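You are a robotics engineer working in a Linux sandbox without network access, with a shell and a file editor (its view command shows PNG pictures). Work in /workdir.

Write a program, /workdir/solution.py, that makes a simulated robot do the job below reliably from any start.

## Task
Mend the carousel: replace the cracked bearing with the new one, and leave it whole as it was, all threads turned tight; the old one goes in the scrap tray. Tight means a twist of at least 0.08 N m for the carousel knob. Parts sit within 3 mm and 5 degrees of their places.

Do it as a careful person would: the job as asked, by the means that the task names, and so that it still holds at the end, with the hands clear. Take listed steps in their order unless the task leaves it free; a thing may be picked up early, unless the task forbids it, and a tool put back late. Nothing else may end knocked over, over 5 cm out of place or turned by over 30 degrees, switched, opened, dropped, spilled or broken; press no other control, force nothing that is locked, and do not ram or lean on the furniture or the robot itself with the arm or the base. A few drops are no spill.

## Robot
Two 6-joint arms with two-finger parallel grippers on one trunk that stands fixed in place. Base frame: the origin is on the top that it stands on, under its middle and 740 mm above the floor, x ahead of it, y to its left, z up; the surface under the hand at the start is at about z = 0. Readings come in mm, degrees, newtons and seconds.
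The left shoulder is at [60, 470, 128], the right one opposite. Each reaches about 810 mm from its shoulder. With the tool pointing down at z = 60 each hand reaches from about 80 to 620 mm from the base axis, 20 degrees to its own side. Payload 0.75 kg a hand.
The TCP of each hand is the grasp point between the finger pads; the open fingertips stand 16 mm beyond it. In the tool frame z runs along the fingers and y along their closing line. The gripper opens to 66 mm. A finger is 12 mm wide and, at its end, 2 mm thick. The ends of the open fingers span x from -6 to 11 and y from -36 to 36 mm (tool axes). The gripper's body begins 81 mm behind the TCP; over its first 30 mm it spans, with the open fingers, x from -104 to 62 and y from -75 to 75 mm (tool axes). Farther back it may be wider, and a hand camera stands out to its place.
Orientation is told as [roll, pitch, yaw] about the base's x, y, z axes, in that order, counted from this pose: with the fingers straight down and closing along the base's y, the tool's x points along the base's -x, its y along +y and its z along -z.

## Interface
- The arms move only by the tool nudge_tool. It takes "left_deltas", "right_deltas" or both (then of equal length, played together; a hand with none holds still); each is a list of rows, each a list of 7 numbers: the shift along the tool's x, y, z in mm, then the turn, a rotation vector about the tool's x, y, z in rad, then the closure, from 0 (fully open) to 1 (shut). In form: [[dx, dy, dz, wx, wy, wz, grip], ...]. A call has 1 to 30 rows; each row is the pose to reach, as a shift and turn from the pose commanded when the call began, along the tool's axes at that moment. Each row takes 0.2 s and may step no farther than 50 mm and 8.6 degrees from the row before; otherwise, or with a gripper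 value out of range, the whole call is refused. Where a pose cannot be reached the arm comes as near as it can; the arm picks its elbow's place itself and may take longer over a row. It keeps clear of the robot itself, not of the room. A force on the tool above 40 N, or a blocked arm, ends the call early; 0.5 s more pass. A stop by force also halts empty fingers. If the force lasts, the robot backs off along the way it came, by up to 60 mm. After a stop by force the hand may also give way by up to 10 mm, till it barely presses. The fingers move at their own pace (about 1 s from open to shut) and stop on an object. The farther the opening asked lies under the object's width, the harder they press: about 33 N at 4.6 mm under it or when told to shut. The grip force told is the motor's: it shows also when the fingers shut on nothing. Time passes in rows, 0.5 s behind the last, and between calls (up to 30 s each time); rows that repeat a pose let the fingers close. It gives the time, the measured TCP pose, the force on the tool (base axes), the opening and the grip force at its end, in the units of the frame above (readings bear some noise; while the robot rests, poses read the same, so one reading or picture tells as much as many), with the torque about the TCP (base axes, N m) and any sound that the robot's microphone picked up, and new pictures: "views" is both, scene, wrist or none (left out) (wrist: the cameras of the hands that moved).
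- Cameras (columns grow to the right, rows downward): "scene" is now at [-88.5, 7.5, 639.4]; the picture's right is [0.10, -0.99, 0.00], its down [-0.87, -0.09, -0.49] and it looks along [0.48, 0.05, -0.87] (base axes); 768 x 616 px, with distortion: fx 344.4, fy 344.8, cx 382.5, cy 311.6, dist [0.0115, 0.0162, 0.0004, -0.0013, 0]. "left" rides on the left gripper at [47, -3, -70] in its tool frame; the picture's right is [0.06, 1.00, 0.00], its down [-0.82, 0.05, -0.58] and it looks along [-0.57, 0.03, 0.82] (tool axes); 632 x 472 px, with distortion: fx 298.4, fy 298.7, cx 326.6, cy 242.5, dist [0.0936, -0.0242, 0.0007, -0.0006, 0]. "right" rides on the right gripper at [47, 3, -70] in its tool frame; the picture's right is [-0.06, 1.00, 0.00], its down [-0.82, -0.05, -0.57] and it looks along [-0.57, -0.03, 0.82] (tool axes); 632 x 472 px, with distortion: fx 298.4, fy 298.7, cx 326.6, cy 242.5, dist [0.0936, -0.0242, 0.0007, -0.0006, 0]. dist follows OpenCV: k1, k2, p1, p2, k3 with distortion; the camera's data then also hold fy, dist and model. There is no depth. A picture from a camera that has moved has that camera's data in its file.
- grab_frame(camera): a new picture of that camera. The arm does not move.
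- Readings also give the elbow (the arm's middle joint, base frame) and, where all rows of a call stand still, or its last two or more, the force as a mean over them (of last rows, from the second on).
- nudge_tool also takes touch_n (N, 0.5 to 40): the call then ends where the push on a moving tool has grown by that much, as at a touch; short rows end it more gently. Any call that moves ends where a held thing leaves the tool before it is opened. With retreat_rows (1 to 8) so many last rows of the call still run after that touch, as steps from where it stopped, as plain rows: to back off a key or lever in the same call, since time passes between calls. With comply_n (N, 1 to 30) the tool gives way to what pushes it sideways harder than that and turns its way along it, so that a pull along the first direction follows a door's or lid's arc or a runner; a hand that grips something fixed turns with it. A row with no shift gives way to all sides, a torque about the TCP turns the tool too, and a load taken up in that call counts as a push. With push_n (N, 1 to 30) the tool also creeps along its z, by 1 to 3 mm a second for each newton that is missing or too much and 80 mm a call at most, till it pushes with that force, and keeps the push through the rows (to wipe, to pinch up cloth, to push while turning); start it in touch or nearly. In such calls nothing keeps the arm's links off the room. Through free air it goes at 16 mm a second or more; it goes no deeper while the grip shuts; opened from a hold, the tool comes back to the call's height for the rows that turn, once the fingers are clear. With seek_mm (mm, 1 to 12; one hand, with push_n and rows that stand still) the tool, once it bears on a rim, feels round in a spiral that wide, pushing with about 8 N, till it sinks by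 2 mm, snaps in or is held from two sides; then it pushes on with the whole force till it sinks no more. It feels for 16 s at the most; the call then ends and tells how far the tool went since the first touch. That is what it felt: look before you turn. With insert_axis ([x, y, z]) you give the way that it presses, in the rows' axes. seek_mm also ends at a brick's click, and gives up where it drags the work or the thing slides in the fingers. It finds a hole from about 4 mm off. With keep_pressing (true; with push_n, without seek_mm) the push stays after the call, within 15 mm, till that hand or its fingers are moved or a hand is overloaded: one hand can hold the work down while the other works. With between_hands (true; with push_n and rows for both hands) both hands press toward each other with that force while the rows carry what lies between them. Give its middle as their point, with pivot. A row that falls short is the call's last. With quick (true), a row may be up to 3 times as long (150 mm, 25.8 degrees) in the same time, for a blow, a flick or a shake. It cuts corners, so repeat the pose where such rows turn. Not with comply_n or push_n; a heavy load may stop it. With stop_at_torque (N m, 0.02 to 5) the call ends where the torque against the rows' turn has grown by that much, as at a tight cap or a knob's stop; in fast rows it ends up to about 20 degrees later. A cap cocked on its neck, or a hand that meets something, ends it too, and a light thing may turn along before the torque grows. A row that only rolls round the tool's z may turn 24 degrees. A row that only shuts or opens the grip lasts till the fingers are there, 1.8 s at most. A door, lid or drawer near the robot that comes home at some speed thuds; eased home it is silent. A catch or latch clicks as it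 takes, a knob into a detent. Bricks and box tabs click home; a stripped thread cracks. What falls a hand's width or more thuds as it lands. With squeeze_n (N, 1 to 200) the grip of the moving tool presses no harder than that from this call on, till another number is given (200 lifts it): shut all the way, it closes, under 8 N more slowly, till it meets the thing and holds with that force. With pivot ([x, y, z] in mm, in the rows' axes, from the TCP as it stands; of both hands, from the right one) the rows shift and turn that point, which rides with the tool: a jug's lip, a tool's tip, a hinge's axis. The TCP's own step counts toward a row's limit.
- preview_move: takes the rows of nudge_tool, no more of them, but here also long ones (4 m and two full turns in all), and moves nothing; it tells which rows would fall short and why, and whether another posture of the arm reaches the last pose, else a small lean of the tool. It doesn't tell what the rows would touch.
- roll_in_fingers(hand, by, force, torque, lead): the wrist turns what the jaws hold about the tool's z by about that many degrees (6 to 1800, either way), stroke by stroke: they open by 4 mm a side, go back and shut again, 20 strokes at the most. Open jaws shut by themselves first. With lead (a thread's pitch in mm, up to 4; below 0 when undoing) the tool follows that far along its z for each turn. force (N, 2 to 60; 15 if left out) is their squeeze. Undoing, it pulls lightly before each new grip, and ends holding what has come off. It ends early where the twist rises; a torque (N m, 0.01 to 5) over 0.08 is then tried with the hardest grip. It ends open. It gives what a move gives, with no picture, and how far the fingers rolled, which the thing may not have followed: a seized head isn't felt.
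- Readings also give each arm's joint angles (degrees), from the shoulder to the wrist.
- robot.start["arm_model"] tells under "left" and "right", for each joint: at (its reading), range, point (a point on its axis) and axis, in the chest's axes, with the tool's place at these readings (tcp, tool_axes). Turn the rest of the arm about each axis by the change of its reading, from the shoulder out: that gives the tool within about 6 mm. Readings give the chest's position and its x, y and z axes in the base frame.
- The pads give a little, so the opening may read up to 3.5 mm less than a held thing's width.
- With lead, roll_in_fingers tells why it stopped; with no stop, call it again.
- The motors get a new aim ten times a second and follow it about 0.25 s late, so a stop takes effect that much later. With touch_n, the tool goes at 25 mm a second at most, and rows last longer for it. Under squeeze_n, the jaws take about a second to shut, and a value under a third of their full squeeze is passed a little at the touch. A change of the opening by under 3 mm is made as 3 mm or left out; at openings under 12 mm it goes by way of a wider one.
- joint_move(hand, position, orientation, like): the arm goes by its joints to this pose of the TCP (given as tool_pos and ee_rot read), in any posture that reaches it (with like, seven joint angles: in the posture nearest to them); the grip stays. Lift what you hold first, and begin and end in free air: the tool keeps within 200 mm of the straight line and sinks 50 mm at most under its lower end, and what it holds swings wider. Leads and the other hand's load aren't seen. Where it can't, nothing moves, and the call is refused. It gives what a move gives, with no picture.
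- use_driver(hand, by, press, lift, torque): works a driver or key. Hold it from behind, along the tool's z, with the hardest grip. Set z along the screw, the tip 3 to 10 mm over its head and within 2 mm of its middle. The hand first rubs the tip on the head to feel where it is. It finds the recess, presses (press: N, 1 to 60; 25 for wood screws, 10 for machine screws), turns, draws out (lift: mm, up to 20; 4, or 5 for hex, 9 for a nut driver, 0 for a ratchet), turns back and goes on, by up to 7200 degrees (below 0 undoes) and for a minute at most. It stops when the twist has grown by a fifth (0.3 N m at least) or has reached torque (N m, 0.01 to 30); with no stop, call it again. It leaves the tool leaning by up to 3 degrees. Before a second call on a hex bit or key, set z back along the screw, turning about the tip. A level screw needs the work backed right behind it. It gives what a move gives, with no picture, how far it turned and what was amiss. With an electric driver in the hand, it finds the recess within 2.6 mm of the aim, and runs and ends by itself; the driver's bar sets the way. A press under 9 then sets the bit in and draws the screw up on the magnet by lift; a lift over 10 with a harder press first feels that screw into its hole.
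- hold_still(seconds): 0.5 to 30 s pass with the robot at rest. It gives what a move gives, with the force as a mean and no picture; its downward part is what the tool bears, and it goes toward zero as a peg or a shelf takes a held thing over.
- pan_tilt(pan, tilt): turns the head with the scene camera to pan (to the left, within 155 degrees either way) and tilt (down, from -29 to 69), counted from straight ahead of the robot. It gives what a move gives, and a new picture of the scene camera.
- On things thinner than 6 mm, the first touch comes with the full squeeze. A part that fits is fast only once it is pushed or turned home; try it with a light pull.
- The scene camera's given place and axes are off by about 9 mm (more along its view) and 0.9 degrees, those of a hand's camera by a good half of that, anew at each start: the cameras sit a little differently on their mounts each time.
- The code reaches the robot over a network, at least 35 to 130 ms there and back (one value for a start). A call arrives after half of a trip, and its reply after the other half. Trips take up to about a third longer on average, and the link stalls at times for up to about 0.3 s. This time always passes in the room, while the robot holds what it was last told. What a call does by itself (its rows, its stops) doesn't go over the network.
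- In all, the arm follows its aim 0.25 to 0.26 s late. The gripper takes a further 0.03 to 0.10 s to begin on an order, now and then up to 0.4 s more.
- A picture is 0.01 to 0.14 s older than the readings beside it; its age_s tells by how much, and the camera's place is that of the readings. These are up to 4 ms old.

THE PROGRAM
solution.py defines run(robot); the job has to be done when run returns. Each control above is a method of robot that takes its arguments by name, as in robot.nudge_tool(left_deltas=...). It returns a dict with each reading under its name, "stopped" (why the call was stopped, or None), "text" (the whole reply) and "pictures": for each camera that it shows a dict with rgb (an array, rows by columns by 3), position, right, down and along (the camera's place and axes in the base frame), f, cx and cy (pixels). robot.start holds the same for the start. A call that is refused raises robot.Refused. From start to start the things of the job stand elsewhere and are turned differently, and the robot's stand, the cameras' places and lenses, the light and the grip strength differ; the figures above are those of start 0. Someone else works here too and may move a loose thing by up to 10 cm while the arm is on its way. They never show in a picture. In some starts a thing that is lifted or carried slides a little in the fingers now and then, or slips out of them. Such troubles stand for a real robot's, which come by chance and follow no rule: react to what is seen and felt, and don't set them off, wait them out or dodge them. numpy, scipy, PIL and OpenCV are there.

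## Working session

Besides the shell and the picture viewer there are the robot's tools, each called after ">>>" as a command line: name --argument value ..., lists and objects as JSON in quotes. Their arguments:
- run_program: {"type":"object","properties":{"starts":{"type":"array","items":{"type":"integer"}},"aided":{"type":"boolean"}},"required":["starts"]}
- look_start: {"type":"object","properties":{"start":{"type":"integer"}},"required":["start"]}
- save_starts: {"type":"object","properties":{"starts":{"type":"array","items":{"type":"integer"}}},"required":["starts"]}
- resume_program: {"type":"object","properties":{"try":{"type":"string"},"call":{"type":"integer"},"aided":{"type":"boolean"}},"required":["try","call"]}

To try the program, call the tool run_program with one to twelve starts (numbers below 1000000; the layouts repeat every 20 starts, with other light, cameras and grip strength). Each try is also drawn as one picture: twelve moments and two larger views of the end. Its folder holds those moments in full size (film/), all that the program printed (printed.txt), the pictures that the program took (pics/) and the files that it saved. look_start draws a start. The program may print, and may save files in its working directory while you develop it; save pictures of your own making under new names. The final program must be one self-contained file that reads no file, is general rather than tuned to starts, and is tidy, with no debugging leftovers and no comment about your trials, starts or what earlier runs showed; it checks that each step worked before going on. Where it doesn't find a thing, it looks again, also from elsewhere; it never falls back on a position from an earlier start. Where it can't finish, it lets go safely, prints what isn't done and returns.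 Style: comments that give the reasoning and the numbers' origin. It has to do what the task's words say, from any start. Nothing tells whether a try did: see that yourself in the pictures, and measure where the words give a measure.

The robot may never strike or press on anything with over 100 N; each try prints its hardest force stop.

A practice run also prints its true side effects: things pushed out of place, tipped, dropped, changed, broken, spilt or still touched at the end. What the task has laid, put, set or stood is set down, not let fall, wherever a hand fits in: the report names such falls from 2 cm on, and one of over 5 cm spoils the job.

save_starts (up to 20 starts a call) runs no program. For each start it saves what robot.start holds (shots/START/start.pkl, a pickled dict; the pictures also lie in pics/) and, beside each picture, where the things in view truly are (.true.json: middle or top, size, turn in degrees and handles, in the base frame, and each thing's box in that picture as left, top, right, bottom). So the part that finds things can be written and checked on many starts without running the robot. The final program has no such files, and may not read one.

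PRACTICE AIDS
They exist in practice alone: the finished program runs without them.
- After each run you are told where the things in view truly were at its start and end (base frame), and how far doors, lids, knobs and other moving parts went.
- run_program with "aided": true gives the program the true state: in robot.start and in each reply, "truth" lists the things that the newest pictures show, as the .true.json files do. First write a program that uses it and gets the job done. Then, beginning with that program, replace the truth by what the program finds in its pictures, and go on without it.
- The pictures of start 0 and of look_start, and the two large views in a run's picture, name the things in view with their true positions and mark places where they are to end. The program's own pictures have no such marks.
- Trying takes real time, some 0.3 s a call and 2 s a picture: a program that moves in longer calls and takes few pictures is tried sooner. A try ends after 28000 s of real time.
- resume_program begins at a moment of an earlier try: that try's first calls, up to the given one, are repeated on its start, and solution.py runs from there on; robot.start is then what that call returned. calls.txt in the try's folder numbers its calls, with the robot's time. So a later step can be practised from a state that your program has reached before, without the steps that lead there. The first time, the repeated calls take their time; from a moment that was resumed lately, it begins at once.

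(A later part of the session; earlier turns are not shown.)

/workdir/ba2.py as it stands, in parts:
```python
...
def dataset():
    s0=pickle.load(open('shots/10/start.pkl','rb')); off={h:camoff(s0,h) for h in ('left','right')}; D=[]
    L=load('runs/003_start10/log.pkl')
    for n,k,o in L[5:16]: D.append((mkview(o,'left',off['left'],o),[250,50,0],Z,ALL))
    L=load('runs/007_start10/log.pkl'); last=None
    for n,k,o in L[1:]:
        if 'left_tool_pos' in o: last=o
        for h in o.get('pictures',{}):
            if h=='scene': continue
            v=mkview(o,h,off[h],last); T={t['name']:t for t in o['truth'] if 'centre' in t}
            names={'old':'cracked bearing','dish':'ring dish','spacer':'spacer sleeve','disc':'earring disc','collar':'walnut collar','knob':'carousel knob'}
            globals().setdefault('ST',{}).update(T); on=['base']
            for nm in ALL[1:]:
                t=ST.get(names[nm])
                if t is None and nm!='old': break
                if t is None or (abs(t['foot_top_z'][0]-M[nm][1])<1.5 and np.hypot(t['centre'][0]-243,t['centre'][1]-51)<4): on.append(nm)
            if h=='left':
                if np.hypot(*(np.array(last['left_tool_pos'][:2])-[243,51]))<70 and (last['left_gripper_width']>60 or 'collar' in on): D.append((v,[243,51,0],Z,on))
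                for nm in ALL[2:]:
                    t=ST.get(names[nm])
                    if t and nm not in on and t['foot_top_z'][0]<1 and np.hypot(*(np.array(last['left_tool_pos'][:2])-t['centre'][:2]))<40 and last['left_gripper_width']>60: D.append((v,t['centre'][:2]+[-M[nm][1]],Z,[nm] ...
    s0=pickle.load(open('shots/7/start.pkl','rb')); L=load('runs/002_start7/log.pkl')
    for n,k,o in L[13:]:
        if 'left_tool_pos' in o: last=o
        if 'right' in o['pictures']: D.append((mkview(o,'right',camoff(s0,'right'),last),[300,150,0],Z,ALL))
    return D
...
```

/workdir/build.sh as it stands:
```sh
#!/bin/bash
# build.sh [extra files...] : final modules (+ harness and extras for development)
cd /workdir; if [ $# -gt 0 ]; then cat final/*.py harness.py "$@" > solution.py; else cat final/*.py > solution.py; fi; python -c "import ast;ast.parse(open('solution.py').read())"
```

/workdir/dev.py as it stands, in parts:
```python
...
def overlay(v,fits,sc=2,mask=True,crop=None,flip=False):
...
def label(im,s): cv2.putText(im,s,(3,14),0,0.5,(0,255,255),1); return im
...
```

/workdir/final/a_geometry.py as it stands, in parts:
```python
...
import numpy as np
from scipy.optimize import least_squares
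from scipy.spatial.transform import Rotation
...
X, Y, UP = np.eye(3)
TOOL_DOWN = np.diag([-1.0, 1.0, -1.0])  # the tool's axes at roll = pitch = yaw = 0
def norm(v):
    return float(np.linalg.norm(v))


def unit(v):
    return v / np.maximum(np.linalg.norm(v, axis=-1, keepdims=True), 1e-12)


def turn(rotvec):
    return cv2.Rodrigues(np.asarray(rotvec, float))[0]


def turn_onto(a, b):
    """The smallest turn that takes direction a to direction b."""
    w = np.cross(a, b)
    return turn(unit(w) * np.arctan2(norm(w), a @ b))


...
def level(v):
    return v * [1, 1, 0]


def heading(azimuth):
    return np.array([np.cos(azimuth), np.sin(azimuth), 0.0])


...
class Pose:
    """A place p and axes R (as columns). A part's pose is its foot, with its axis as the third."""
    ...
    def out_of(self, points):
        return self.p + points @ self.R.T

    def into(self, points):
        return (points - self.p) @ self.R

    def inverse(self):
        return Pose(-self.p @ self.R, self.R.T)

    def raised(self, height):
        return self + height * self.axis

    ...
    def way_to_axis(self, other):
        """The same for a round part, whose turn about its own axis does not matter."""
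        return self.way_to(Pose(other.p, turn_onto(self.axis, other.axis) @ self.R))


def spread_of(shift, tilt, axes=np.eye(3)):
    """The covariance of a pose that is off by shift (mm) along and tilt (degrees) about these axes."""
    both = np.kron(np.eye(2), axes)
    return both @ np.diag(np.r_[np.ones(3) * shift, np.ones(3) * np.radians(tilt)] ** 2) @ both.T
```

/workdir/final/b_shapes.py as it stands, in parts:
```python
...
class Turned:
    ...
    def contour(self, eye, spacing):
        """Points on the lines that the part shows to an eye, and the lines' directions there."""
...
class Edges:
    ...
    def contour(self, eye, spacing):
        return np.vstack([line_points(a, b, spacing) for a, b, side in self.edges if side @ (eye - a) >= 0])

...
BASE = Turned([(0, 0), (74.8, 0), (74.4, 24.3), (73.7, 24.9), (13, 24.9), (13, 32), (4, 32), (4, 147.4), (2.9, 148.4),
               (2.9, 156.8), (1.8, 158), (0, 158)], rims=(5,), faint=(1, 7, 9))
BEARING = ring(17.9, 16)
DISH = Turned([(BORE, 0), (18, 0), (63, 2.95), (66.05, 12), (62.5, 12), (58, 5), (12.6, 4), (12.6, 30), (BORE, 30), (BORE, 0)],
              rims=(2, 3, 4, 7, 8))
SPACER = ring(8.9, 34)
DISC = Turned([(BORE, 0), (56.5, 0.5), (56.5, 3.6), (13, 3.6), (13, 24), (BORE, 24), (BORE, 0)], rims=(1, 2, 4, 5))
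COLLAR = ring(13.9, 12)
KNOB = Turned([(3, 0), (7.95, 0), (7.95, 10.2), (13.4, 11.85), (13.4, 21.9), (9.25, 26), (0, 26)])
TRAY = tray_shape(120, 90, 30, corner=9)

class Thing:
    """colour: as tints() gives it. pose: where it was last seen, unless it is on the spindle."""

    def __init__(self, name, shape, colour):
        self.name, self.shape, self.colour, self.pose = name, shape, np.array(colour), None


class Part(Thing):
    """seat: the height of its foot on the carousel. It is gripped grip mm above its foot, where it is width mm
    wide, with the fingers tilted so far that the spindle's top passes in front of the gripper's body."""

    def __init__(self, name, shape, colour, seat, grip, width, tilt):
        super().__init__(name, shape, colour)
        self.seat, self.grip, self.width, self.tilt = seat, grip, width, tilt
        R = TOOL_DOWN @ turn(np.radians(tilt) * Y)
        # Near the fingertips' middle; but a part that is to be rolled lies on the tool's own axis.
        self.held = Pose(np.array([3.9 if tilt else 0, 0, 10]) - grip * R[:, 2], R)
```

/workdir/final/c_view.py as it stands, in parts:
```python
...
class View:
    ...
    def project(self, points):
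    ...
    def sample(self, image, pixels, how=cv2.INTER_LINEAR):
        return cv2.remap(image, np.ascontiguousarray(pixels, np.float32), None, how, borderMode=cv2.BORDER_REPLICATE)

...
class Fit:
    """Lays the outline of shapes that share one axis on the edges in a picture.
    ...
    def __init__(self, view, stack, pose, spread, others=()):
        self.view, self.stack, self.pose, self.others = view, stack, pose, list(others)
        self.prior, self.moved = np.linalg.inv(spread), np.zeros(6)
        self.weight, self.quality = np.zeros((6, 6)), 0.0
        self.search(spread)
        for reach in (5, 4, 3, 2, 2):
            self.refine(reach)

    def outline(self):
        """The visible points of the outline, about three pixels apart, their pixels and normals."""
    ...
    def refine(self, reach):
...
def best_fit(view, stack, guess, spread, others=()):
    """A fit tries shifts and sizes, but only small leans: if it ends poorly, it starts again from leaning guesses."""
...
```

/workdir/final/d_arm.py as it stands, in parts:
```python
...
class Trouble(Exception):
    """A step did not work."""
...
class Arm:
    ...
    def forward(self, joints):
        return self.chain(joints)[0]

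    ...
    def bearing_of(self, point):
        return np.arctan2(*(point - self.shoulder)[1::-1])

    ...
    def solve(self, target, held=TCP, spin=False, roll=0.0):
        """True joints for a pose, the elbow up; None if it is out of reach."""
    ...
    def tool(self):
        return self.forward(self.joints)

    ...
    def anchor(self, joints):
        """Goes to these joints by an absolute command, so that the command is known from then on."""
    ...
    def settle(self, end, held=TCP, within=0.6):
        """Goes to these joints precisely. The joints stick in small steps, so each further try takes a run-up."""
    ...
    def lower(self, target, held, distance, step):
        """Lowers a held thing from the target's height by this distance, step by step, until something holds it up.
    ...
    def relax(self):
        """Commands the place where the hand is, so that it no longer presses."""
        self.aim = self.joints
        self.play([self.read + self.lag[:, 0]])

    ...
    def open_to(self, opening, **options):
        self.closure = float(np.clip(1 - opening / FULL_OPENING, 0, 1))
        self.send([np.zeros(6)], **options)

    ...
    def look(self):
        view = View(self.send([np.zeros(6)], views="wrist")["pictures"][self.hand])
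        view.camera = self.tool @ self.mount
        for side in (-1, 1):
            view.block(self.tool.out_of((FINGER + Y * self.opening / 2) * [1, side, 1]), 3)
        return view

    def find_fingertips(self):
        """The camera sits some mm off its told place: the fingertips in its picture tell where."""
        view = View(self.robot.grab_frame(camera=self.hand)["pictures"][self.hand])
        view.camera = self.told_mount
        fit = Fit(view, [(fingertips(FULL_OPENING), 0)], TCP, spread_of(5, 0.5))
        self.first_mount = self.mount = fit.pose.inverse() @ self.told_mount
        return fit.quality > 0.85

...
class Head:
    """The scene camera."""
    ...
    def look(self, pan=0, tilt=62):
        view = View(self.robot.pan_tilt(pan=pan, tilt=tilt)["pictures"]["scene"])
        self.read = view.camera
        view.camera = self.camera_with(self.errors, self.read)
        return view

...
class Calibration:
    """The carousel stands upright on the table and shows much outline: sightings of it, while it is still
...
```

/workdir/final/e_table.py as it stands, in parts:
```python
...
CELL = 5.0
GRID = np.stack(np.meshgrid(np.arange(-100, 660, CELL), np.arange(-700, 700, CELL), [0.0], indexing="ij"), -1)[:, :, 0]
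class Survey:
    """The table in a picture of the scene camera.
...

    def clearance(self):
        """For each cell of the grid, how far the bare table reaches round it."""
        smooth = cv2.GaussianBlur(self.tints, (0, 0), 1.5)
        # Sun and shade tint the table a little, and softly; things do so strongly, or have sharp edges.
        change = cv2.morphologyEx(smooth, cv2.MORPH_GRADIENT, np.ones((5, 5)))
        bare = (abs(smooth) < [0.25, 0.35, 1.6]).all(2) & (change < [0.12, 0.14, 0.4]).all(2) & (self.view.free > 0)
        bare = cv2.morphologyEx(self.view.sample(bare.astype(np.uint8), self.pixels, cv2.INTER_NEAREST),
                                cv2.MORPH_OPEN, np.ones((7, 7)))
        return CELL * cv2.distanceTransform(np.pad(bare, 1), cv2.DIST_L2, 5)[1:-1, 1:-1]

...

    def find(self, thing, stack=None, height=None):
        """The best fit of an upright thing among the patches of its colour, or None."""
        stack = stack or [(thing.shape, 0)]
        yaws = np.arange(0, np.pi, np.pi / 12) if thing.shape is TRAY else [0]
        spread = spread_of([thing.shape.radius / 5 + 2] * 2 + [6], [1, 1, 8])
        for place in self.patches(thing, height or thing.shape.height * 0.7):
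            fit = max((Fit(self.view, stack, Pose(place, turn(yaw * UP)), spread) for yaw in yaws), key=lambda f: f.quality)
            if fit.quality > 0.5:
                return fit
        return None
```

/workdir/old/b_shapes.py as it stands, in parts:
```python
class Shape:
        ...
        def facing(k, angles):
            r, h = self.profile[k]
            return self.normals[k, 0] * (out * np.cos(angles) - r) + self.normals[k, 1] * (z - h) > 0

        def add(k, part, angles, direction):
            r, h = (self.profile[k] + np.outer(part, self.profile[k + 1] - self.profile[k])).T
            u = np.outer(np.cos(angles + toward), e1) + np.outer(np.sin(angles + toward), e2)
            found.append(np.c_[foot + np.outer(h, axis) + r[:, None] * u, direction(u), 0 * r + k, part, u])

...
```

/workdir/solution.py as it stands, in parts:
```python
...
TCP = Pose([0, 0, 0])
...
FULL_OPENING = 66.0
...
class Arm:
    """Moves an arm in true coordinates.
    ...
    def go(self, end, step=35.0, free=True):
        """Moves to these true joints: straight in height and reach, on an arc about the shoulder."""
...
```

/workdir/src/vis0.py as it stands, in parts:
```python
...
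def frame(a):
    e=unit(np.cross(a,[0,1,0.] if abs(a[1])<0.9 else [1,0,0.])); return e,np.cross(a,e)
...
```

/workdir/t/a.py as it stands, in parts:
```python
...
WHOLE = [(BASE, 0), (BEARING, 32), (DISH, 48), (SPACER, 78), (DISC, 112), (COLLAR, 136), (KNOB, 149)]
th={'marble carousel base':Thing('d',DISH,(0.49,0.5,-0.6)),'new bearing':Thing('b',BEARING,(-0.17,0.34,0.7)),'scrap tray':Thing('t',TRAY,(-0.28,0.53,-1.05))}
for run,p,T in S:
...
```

View /workdir/v/a.png

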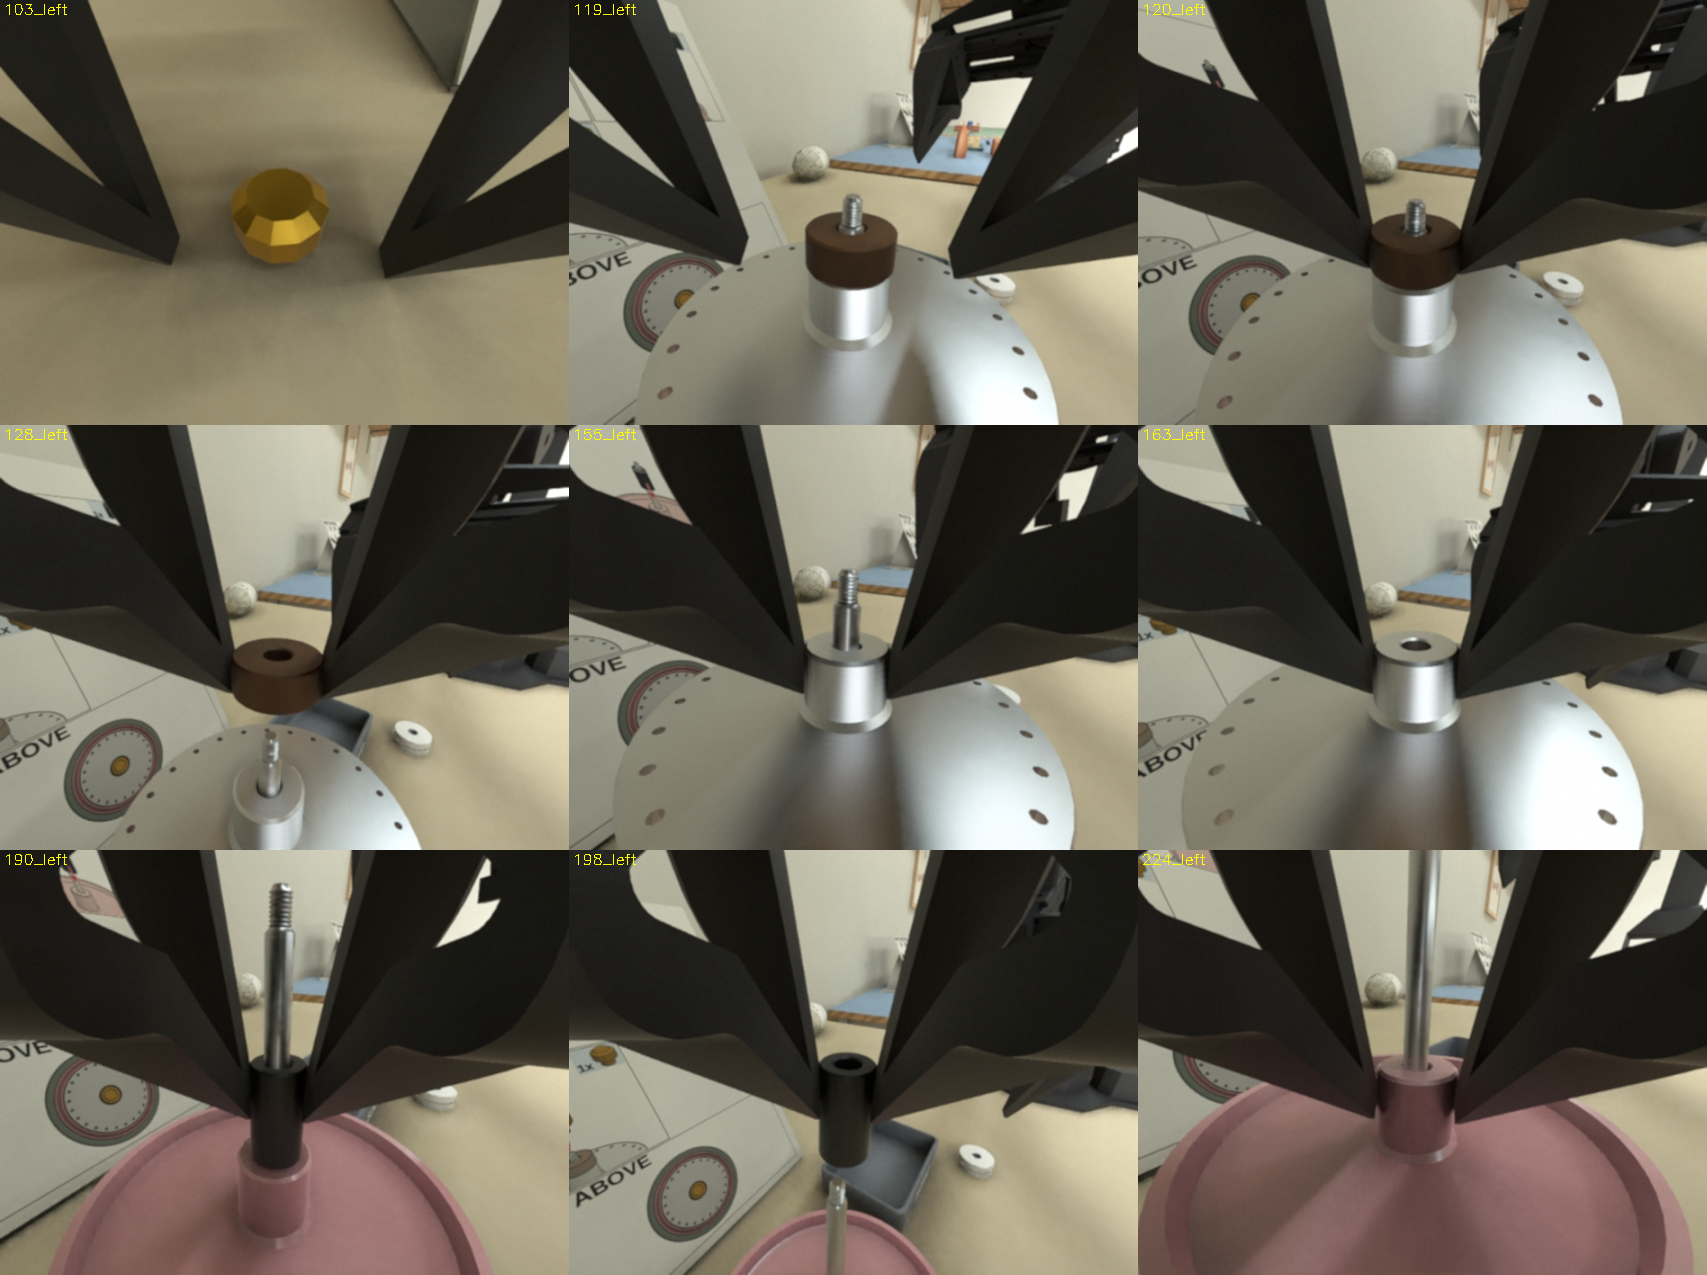

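```bash
cd /workdir && python - <<'E'
import re
s=open('final/b_shapes.py').read()
i=s.index('class Thing:')
s=s[:i]+'''class Thing:
    """colour: as Survey tells it. pose: where it was last seen; None for a part on the spindle or in the hand."""

    def __init__(self, name, shape, colour):
        self.name, self.shape, self.colour, self.pose = name, shape, np.array(colour), None

    def stack(self):
        return [(self.shape, 0)]


class Carousel(Thing):
    """parts: what is on its spindle, from the bottom up."""

    def __init__(self, parts, colour):
        super().__init__("carousel", BASE, colour)
        self.parts = list(parts)

    def stack(self):
        return [(BASE, 0)] + [(part.shape, part.seat) for part in self.parts]


class Part(Thing):
    """seat: the height of its foot on the carousel. It is gripped grip mm above its foot, where the jaws read
    width mm, with the fingers tilted so far that the spindle's top stays short of the gripper's body."""

    def __init__(self, name, shape, colour, seat, grip, width, tilt):
        super().__init__(name, shape, colour)
        self.seat, self.grip, self.width, self.tilt = seat, grip, width, tilt
        R = TOOL_DOWN @ turn(np.radians(tilt) * Y)
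        # Its pose in the tool: near the fingertips' middle; but a part that is to be rolled lies on the tool's own axis.
        self.held = Pose(np.array([3.9 if tilt else 0, 0, 10]) - grip * R[:, 2], R)
'''
open('final/b_shapes.py','w').write(s)

s=open('final/c_view.py').read()
s=s.replace('''        for reach in (5, 4, 3, 2, 2):
            self.refine(reach)
''','''        for reach in (5, 4, 3, 2, 2):
            self.refine(reach)
        self.spread = np.linalg.inv(self.weight + self.prior)
''')
open('final/c_view.py','w').write(s)

s=open('final/e_table.py').read()
s=s.replace('''    def clearance(self):
        """For each cell of the grid, how far the bare table reaches round it."""''','''    def clearance(self, known):
        """For each cell of the grid, how far it is from anything but bare table and these known things."""''')
s=s.replace('''        bare = cv2.morphologyEx(self.view.sample(bare.astype(np.uint8), self.pixels, cv2.INTER_NEAREST),
                                cv2.MORPH_OPEN, np.ones((7, 7)))
''','''        bare = bare.astype(np.uint8)
        for thing in known:
            points = np.vstack([thing.pose.raised(h).out_of(shape.contour(thing.pose.raised(h).into(self.view.camera.p), 8)[:, :3])
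                                for shape, h in thing.stack()])
            hull = cv2.convexHull(np.round(self.view.project(points)).astype(np.int32))
            cv2.fillConvexPoly(bare, hull, 1)
            cv2.polylines(bare, [hull], True, 1, 24)  # with its shadow
        bare = cv2.morphologyEx(self.view.sample(bare, self.pixels, cv2.INTER_NEAREST), cv2.MORPH_OPEN, np.ones((7, 7)))
''')
s=s.replace('''    def find(self, thing, stack=None, height=None):
        """The best fit of an upright thing among the patches of its colour, or None."""
        stack = stack or [(thing.shape, 0)]
''','''    def find(self, thing, height=None):
        """The best fit of an upright thing among the patches of its colour, or None."""
        stack = thing.stack()
''')
s=s.replace("if fit.quality > 0.5:\n                return fit","if fit.quality > 0.45:\n                return fit")
open('final/e_table.py','w').write(s)
E
cat > final/f_job.py <<'E'


# ---------------------------------------------------------------- the job

SPINDLE_TOP = BASE.height
TRAVEL_HEIGHT = 215.0  # of the TCP: fingertips and load then pass over the whole carousel, which is 175 high
SQUEEZE = 25
# The lowest corners of fingers, camera and gripper body, in the tool's frame.
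HAND = np.array([(x, side * y, z) for side in (-1, 1) for x, y, z in
                 [(9, 36, 16), (16, 48, -16), (23, 60, -48), (64, 21, -58), (77, 21, -77), (62, 75, -81), (-30, 75, -81)]])


class Job:
    def __init__(self, robot):
        self.robot, self.head, self.arms = robot, Head(robot), [Arm(robot, "left"), Arm(robot, "right")]
        self.old = Part("cracked bearing", BEARING, (0, 0, 0), seat=32, grip=10.5, width=35, tilt=44)
        self.new = Part("new bearing", BEARING, (-0.17, 0.34, 0.7), seat=32, grip=10.5, width=35, tilt=44)
        self.knob = Part("carousel knob", KNOB, (0, 0, 0), seat=149, grip=11, width=25.7, tilt=0)
        self.above = [Part("ring dish", DISH, (0.49, 0.5, -0.6), seat=48, grip=21, width=24.7, tilt=25),
                      Part("spacer sleeve", SPACER, (0, 0, 0), seat=78, grip=22, width=16, tilt=25),
                      Part("earring disc", DISC, (0, 0, 0), seat=112, grip=16, width=25.5, tilt=25),
                      Part("walnut collar", COLLAR, (0, 0, 0), seat=136, grip=9.5, width=27, tilt=25), self.knob]
        self.carousel = Carousel([self.old] + self.above, self.above[0].colour)
        self.tray = Thing("scrap tray", TRAY, (-0.28, 0.53, -1.05))
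        self.things = [self.carousel, self.tray, self.old, self.new] + self.above
        self.clearance, self.spots, self.busy = None, {}, None

    def standing(self, but=None):
        return [thing for thing in self.things if thing.pose is not None and thing is not but]

    # Getting about.

    def rest(self, arm):
        """Beside the table's middle, out of the other arm's way and of the scene camera's sight."""
        return arm.solve(arm.facing(arm.shoulder * [1, 1, 0] + [230, 0, 300], 0))

    def use(self, point):
        """The arm that is nearer to this point; the other one makes way."""
        arm = min(self.arms, key=lambda arm: norm(level(point - arm.shoulder)))
        self.switch_to(arm)
        return arm

    def switch_to(self, arm):
        if self.busy not in (None, arm):
            self.travel(self.busy, self.rest(self.busy))
        self.busy = arm

    def travel(self, arm, end):
        """Straight up, across above everything, and straight down."""
        if end is None:
            raise Trouble(f"a place is out of the {arm.hand} arm's reach")
        for joints in (arm.joints, end):
            pose = arm.forward(joints)
            if pose.p[2] < TRAVEL_HEIGHT - 10:
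                arm.go(arm.inverse(pose + (TRAVEL_HEIGHT - pose.p[2]) * UP, joints))
        arm.go(end)

    def stance(self, arm, place, held, thing):
        """Joints that hold a part upright at this place, from the side where the hand has room."""
        def room(joints):
            points = np.vstack([arm.forward(joints).out_of(HAND - back * UP) for back in (0, 45)])
            return min([12] + [np.maximum(np.linalg.norm(level(points - other.pose.p), axis=1) - other.shape.radius,
                                          points[:, 2] - other.shape.height).min() for other in self.standing(but=thing)])

        options = [(arm.solve(Pose(place, turn((arm.bearing_of(place) + np.radians(aside)) * UP)), held), abs(aside))
                   for aside in (0, -20, 20, -40, 40, -60, 60)]
        options = [(room(joints) - 0.03 * aside, joints) for joints, aside in options if joints is not None]
        if not options:
            raise Trouble(f"the {thing.name} is out of the {arm.hand} arm's reach")
        return max(options, key=lambda option: option[0])[1]

    # Looking.

    def sight(self, arm, thing, spread, others=()):
        """Finds a thing that stands near its last place anew, with the hand's camera. Returns the remaining spread."""
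        guess = Pose(thing.pose.p, turn_onto(thing.pose.axis, UP) @ thing.pose.R)
        fit = Fit(arm.look(), thing.stack(), guess, spread, others)
        if fit.quality < 0.5:
            raise Trouble(f"the {thing.name} is not where it was")
        thing.pose = fit.pose
        return fit

    def overview(self, arm, thing):
        """Looks at a thing from above everything, before the hand goes down to it."""
        place = level(thing.pose.p)
        self.travel(arm, arm.solve(arm.facing(place + TRAVEL_HEIGHT * UP - 70 * heading(arm.bearing_of(place)), 10)))
        self.sight(arm, thing, spread_of([8, 8, 1.5], [0.5, 0.5, 6]))

    def check_hold(self, arm, part, held):
        """The part's pose in the tool as the hand's camera shows it now."""
        view = arm.look()
        if abs(arm.opening - part.width) > 3:
            raise Trouble(f"the {part.name} is not between the fingers")
        fit = Fit(view, part.stack(), arm.tool @ held, spread_of([0.7, 0.5, 0.7], [0.5, 1, 0.5], arm.tool.R))
        slid = best_fit(view, part.stack(), arm.tool @ held, spread_of([4, 0.5, 4], [1, 5, 1], arm.tool.R))
        if slid.quality > fit.quality + 0.1:
            fit = slid
        if fit.quality < 0.35:
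            raise Trouble(f"the {part.name} does not sit in the fingers as it should")
        return arm.tool.inverse() @ fit.pose

    def prepare(self):
        for arm in self.arms:
            arm.anchor(self.rest(arm))
            arm.open_to(FULL_OPENING)
            if not arm.find_fingertips():
                print(f"the {arm.hand} camera does not show the fingertips well")
        view = self.head.look()
        fit = Survey(view).find(self.carousel, 60)
        if fit is None:
            raise Trouble("the carousel was not found")
        calibration = Calibration(self.arms + [self.head], fit.pose)
        self.carousel.pose = calibration.add(self.head, view, Fit(view, self.carousel.stack(), fit.pose, spread_of(20, 2)))
        main = min(self.arms, key=lambda arm: norm(level(fit.pose.p - arm.shoulder)))
        for arm in sorted(self.arms, key=lambda arm: arm is main):
            self.switch_to(arm)
            spread = spread_of(15, 3)
            looks = [(110, 270, 20, 0), (90, 195, 45, 0), (100, 230, 30, 35), (100, 230, 30, -35)]
            for back, z, tilt, roll in looks + [(0, 240, 0, -100), (0, 240, 0, 100)] * (arm is main):
                place = self.carousel.pose.p + z * UP - back * heading(arm.bearing_of(self.carousel.pose.p))
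                arm.go(arm.solve(arm.facing(place, tilt, roll), roll=roll))
                view = arm.look()
                fit = best_fit(view, self.carousel.stack(), self.carousel.pose, spread)
                if fit.quality > 0.55:
                    self.carousel.pose, spread = calibration.add(arm, view, fit), spread_of(6, 1.5)
        self.switch_to(None)
        survey = Survey(self.head.look())
        for thing in (self.tray, self.new):
            fit = survey.find(thing)
            if fit is None:
                raise Trouble(f"the {thing.name} was not found")
            thing.pose = fit.pose
        self.clearance = survey.clearance(self.standing())
        for part in sorted(self.above, key=lambda part: -part.shape.radius):
            self.spots[part] = self.free_spot(main, part)

    def free_spot(self, arm, part):
        """A place for a part that leaves room for it and the hand, there and on the way from the carousel."""
        spots, centre, shoulder = GRID[::2, ::2].reshape(-1, 3), level(self.carousel.pose.p), level(arm.shoulder)
        reach, bearing = np.linalg.norm(spots - shoulder, axis=1), np.arctan2(*(spots - shoulder).T[1::-1])
        margins = [np.full(len(spots), 25.0), reach - 230, 500 - reach]
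        for t in np.linspace(0.3, 1, 8):
            r, a = t * reach + (1 - t) * norm(centre - shoulder), t * bearing + (1 - t) * arm.bearing_of(centre)
            cells = (shoulder[:2] + r[:, None] * np.c_[np.cos(a), np.sin(a)] - GRID[0, 0, :2]) / CELL
            margins.append(map_coordinates(self.clearance, cells.T, order=1) - max(part.shape.radius + 10, 60))
        for back in (0, 65, 130):  # the hand's body lies toward the shoulder
            margins.append(np.linalg.norm(spots - back * unit(spots - shoulder) - centre, axis=1) - 150)
        taken = [(thing, thing.pose.p) for thing in self.standing(but=part)] + list(self.spots.items())
        for thing, place in taken:
            if thing is not part:
                margins.append(np.linalg.norm(level(spots - place), axis=1) - thing.shape.radius - max(part.shape.radius, 25) - 25)
        return spots[np.argmax(np.min(margins, 0) - 0.02 * np.linalg.norm(spots - centre, axis=1))]

    # Taking and putting.

    def reach_round(self, arm, part):
        """Brings the open fingers round a part, on the table or on the spindle. Returns the part's pose."""
        whole, seat = (self.carousel, part.seat) if part in self.carousel.parts else (part, 0)
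        arm.open_to(FULL_OPENING)
        self.overview(arm, whole)
        stance = self.stance(arm, whole.pose.raised(seat).p, part.held, whole)
        spread = spread_of([4, 4, 1.5], 0.5)
        for back, move in ((45, lambda joints: self.travel(arm, joints)), (15, arm.go)):
            move(arm.inverse(whole.pose.raised(seat), stance, part.held + back * UP, spin=True))
            spread = self.sight(arm, whole, spread).spread + spread_of(1, 0.4)
        arm.settle(arm.inverse(whole.pose.raised(seat), stance, part.held, spin=True), part.held, within=0.8)
        return whole.pose.raised(seat)

    def grip(self, arm, part, pose):
        """Shuts the fingers, which bring the part into their middle plane. Returns its pose in the tool."""
        arm.open_to(0, squeeze_n=SQUEEZE)
        if abs(arm.opening - part.width) > 2.5:
            raise Trouble(f"the fingers did not shut on the {part.name}")
        seen = arm.tool.inverse() @ pose
        return Pose(seen.p * [1, 0, 1], turn_onto(part.held.axis, unit(seen.axis * [1, 0, 1])) @ part.held.R)

    def let_go(self, arm, part, opening=FULL_OPENING):
        arm.relax()
        arm.open_to(opening)
        arm.go(arm.inverse(arm.tool.raised(-45), arm.joints))

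    def lift(self, arm, pose, held, height):
        arm.go(arm.inverse(pose.raised(height), arm.aim, held, spin=True), step=12, free=False)

    def pick_up(self, arm, part):
        pose = self.reach_round(arm, part)
        held = self.grip(arm, part, pose)
        part.pose = None
        self.lift(arm, arm.tool @ held, held, 20)
        return self.check_hold(arm, part, held)

    def pull_off(self, arm, part):
        pose = self.reach_round(arm, part)
        held = self.grip(arm, part, pose)
        if part is self.knob:
            self.unscrew(arm)
            pose = arm.tool @ held
            self.lift(arm, pose, held, 20)
        else:
            self.lift(arm, pose, held, SPINDLE_TOP + 12 - part.seat)
        self.carousel.parts.remove(part)
        return self.check_hold(arm, part, held)

    def set_down(self, arm, part, held, place):
        stance = self.stance(arm, place, part.held, part)
        self.travel(arm, arm.inverse(Pose(place).raised(20), stance, held, spin=True))
        held = self.check_hold(arm, part, held)
        arm.settle(arm.inverse(Pose(place).raised(5), stance, held, spin=True), held, within=2)
        if not arm.lower(Pose(place).raised(5), held, 15, 2.5):
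            raise Trouble(f"the {part.name} did not meet the table")
        part.pose = Pose(level((arm.tool @ held).p))
        self.let_go(arm, part)
        self.sight(arm, part, spread_of([4, 4, 1.5], 0.5))

    def scrap(self, arm, held):
        """Lays the old bearing in the tray, with the fingers nearer upright so that the hand clears the rim."""
        part = self.old
        self.overview(arm, self.tray)
        upright = Pose(held.p, TOOL_DOWN @ turn(np.radians(25) * Y))
        floor = Pose(level(self.tray.pose.p) + (4 + 6) * UP)
        self.travel(arm, arm.solve(floor.raised(45), upright, spin=True))
        self.check_hold(arm, part, held)
        arm.settle(arm.inverse(floor.raised(5), arm.aim, upright, spin=True), upright, within=2)
        if not arm.lower(floor.raised(5), upright, 18, 2.5):
            raise Trouble(f"the {part.name} did not meet the tray's floor")
        arm.relax()
        arm.open_to(part.width + 9)
        arm.go(arm.inverse(arm.tool + 50 * UP, arm.joints))
        arm.open_to(FULL_OPENING)
        part.pose = floor.raised(-6)
        self.sight(arm, part, spread_of([6, 6, 1.5], 0.5))

    # The knob's thread.

    def comes_off(self, arm):
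        """Pulls lightly on the held knob, and a little more if it gives. A knob that stays is not left pulled."""
        start, z = arm.aim, arm.tool.p[2]
        for pull, rise in ((4, 1.5), (8, 5.5)):
            arm.go(arm.inverse(arm.forward(start) + pull * UP, start), free=False)
            if arm.tool.p[2] - z < rise:
                arm.go(start, free=False)
                return False
        return True

    def unscrew(self, arm):
        for stroke in range(14):
            arm.open_to(46)
            arm.roll(150 - np.degrees(arm.aim[5]) * arm.roll_sense)
            arm.open_to(0, squeeze_n=SQUEEZE)
            arm.roll(-300)
            arm.go(arm.inverse(arm.forward(arm.aim) + 300 / 360 * UP, arm.aim), free=False)
            if self.comes_off(arm):
                return
        raise Trouble("the knob does not come off")

    def take_apart(self):
        while self.old in self.carousel.parts:
            part = self.carousel.parts[-1]
            if part is self.old:
                arm = self.use(self.tray.pose.p)
                self.scrap(arm, self.pull_off(arm, part))
            else:
                arm = self.use(self.carousel.pose.p)
                self.set_down(arm, part, self.pull_off(arm, part), self.spots[part])
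E
sed -i 's/^from scipy.optimize import least_squares/from scipy.ndimage import map_coordinates\nfrom scipy.optimize import least_squares/' final/a_geometry.py
cat > harness.py <<'E'


# ======== dev harness ========
import sys as _sys, pickle as _pickle, traceback as _tb, os as _os
_sys.path.insert(0,'/workdir')
import dev as _dev
_log=open('dev.txt','w'); _R=[None]; _fits=[]
def P(*a):
    print(_R[0].n if _R[0] else 0,*a,file=_log); _log.flush()
class Rec:
    def __init__(s,robot):
        s.r=robot; s.log=[('start',{},robot.start)]; s.last=robot.start; s.Refused=robot.Refused; s.start=robot.start; s.T={}; s.n=0; s.note(robot.start); _R[0]=s
    def note(s,o):
        for t in o.get('truth',[]) or []:
            t['n']=s.n; s.T[t['name']]=t
    def __getattr__(s,n):
        f=getattr(s.r,n)
        def g(**k):
            o=f(**k); s.log.append((n,k,o)); s.n+=1; s.note(o)
            if 'left_tool_pos' in o: s.last=o
            if o.get('stopped'): P('   [stop]',o['stopped'])
            for ln in o.get('text','').split('\n'):
                if 'sound' in ln.lower() or 'heard' in ln.lower(): P('   [snd]',ln)
            return o
        return g
    def true(s,nm):
        return [(t['centre'],t['yaw'],t['tilt'],t['n']) for k,t in s.T.items() if nm in k and 'centre' in t]
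    def save(s,name='log.pkl'):
        out=[]
        for n,k,o in s.log:
            o=dict(o)
            if 'pictures' in o:
                o['pictures']={c:dict(p,rgb=cv2.imencode('.png',p['rgb'][:,:,::-1])[1]) for c,p in o['pictures'].items()}
            out.append((n,k,o))
        _pickle.dump(out,open(name,'wb'))
def _wrap(cls,name,after=None,before=None):
    if not hasattr(cls,name): return
    f=getattr(cls,name)
    def g(self,*a,**k):
        b=before(self,*a,**k) if before else None
        r=f(self,*a,**k)
        if after: after(self,r,b,*a,**k)
        return r
    setattr(cls,name,g)
def _lean(ax): return np.degrees(ax[:2])
def _fit_done(f,r,b,view,stack,pose,spread,others=()):
    f.guess=pose; _fits.append(f); del _fits[:-12]
_wrap(Fit,'__init__',_fit_done)
def _keep(f,tag):
    _os.makedirs('fits',exist_ok=True)
    cv2.imwrite(f'fits/{_R[0].n:04d}_{tag}.jpg',_dev.label(_dev.overlay(f.view,[f],2,flip=f.view.rgb.shape[1]<700),f'{_R[0].n} {tag} q={f.quality:.2f}'),[1,85])
def _tr(nm): return _R[0].true('base' if nm=='carousel' else nm)
_sight=Job.sight
def sight(self,arm,thing,*a,**k):
    try: return _sight(self,arm,thing,*a,**k)
    finally:
        f=_fits[-1]; P('  sight',arm.hand[0],thing.name,f'q={f.quality:.2f}',f.pose.p,'d',f.pose.p-f.guess.p,'lean',_lean(f.pose.axis),'sd',np.sqrt(np.diag(f.spread)[:3]),_tr(thing.name)); _keep(f,thing.name.split()[-1])
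Job.sight=sight
_hold=Job.check_hold
def check_hold(self,arm,part,held):
    del _fits[:]; r=None
    try:
        r=_hold(self,arm,part,held); return r
    finally:
        P('  hold',part.name,'w',arm.opening,'q',np.round([f.quality for f in _fits],2),'in',held.p-part.held.p,[(arm.tool.inverse()@f.pose).p-held.p for f in _fits[:2]],[round(float(np.degrees(held.way_to_axis(arm.tool.inverse()@f.pose)[4])),1) for f in _fits[:2]],'at',(arm.tool@held).p,_tr(part.name))
        if _fits: _keep(max(_fits,key=lambda f:f.quality),'hold')
Job.check_hold=check_hold
def _settled(a,r,n,end,held=TCP,within=0): 
    m=(a.tool@held).way_to_axis(a.forward(end)@held); P('  settle',_R[0].n-n,m[:3],np.degrees(m[3:]),'q',np.round(np.degrees(a.read)))
_wrap(Arm,'settle',_settled,lambda *a,**k:_R[0].n)
_wrap(Arm,'lower',lambda a,r,b,target,held,*x,**k:P('  lower',r,'at',(a.tool@held).p,'aim',(a.forward(a.aim)@held).p,'F',a.force))
_wrap(Arm,'roll',lambda a,r,b,d,*x,**k:P('  roll',round(d),r,'w',a.opening,a.tool.p,'T',_R[0].last[a.hand+'_ft_torque'],'F',a.force))
_wrap(Job,'comes_off',lambda j,r,z,a,*x:P('  comes_off',r,round(a.tool.p[2]-z,1)),lambda j,a,*x:a.tool.p[2])
_wrap(Job,'lift',lambda j,r,b,a,pose,held,h:P('  lift',(a.tool@held).p-pose.raised(h).p,'F',a.force))
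_wrap(Calibration,'add',lambda c,r,b,eye,view,fit:(P('  cal',getattr(eye,'hand','head'),f'q={fit.quality:.2f}',r.p,'cost',round(c.result.cost,1),np.degrees(eye.offsets) if hasattr(eye,'offsets') else eye.errors,_tr('carousel')),_keep(fit,'cal')))
for _n in ('pull_off','pick_up','set_down','scrap','slide_on','screw_on','recover'):
    _wrap(Job,_n,None,lambda j,*a,_n=_n,**k:P('==',_n,*[x.name for x in a if isinstance(x,Thing)],f"t={_R[0].last['t']:.0f}"))
_wrap(Job,'free_spot',lambda j,r,b,arm,part:P('  spot',part.name,r))
E
cat > exp/e9.py <<'E'
def run(robot):
    r=Rec(robot)
    try:
        j=Job(r); j.prepare(); P([(t.name,t.pose.p,r.true(t.name)) for t in j.standing()]); j.take_apart(); j.switch_to(None); j.head.look()
        _pickle.dump({k:v for k,v in j.__dict__.items() if k not in('robot','head','arms','busy')},open('job.pkl','wb')) if 0 else None
    except Exception:
        P(_tb.format_exc())
    finally:
        r.save()
E
./build.sh exp/e9.py
```

```text
(no output)
```

>>> run_program --starts '[10]' --aided true

```text
start 10: the program ran to its end; ended at 425 s after 236 calls; force stops 0; side effects: ec worn is still touched; picture: runs/011_start10/film.png
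truly, at the start (base frame, mm): new bearing middle [167.0, -172.0, 8.0], turned 136.0 degrees; ring dish middle [250.0, 50.0, 63.0], turned -90.0 degrees; earring disc middle [250.0, 50.0, 124.0], turned -90.0 degrees; walnut collar middle [250.0, 50.0, 142.0], turned -90.0 degrees; carousel knob middle [250.0, 50.0, 162.0], turned -90.0 degrees; scrap top [262.0, -114.0, 4.0], turned -99.0 degrees; marble carousel base middle [250.0, 50.0, 79.0], turned -90.0 degrees; leaflet middle [471.0, 104.0, 133.0], turned -96.0 degrees; scrap tray middle [262.0, -114.0, 15.0], turned -99.0 degrees
truly, at the end (base frame, mm): new bearing middle [167.0, -172.0, 8.0], turned 136.0 degrees; ring dish middle [262.0, 328.0, 15.0], turned -57.0 degrees; spacer sleeve middle [-53.0, 269.0, 17.0], turned -142.0 degrees; earring disc middle [312.0, 187.0, 12.0], turned -68.0 degrees; walnut collar middle [221.0, 228.0, 6.0], turned -76.0 degrees; carousel knob middle [410.0, 101.0, 13.0], turned -23.0 degrees; cracked bearing middle [243.0, 38.0, 41.0], turned -90.0 degrees; scrap top [262.0, -114.0, 4.0], turned -99.0 degrees; marble carousel base middle [242.0, 37.0, 79.0], turned -89.0 degrees; scrap tray middle [262.0, -114.0, 15.0], turned -99.0 degrees; leaflet middle [536.0, 97.0, 133.0], turned -98.0 degrees; thread spool middle [590.0, 590.0, 22.0], turned -90.0 degrees; thread spool middle [590.0, 650.0, 22.0], turned -90.0 degrees
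```

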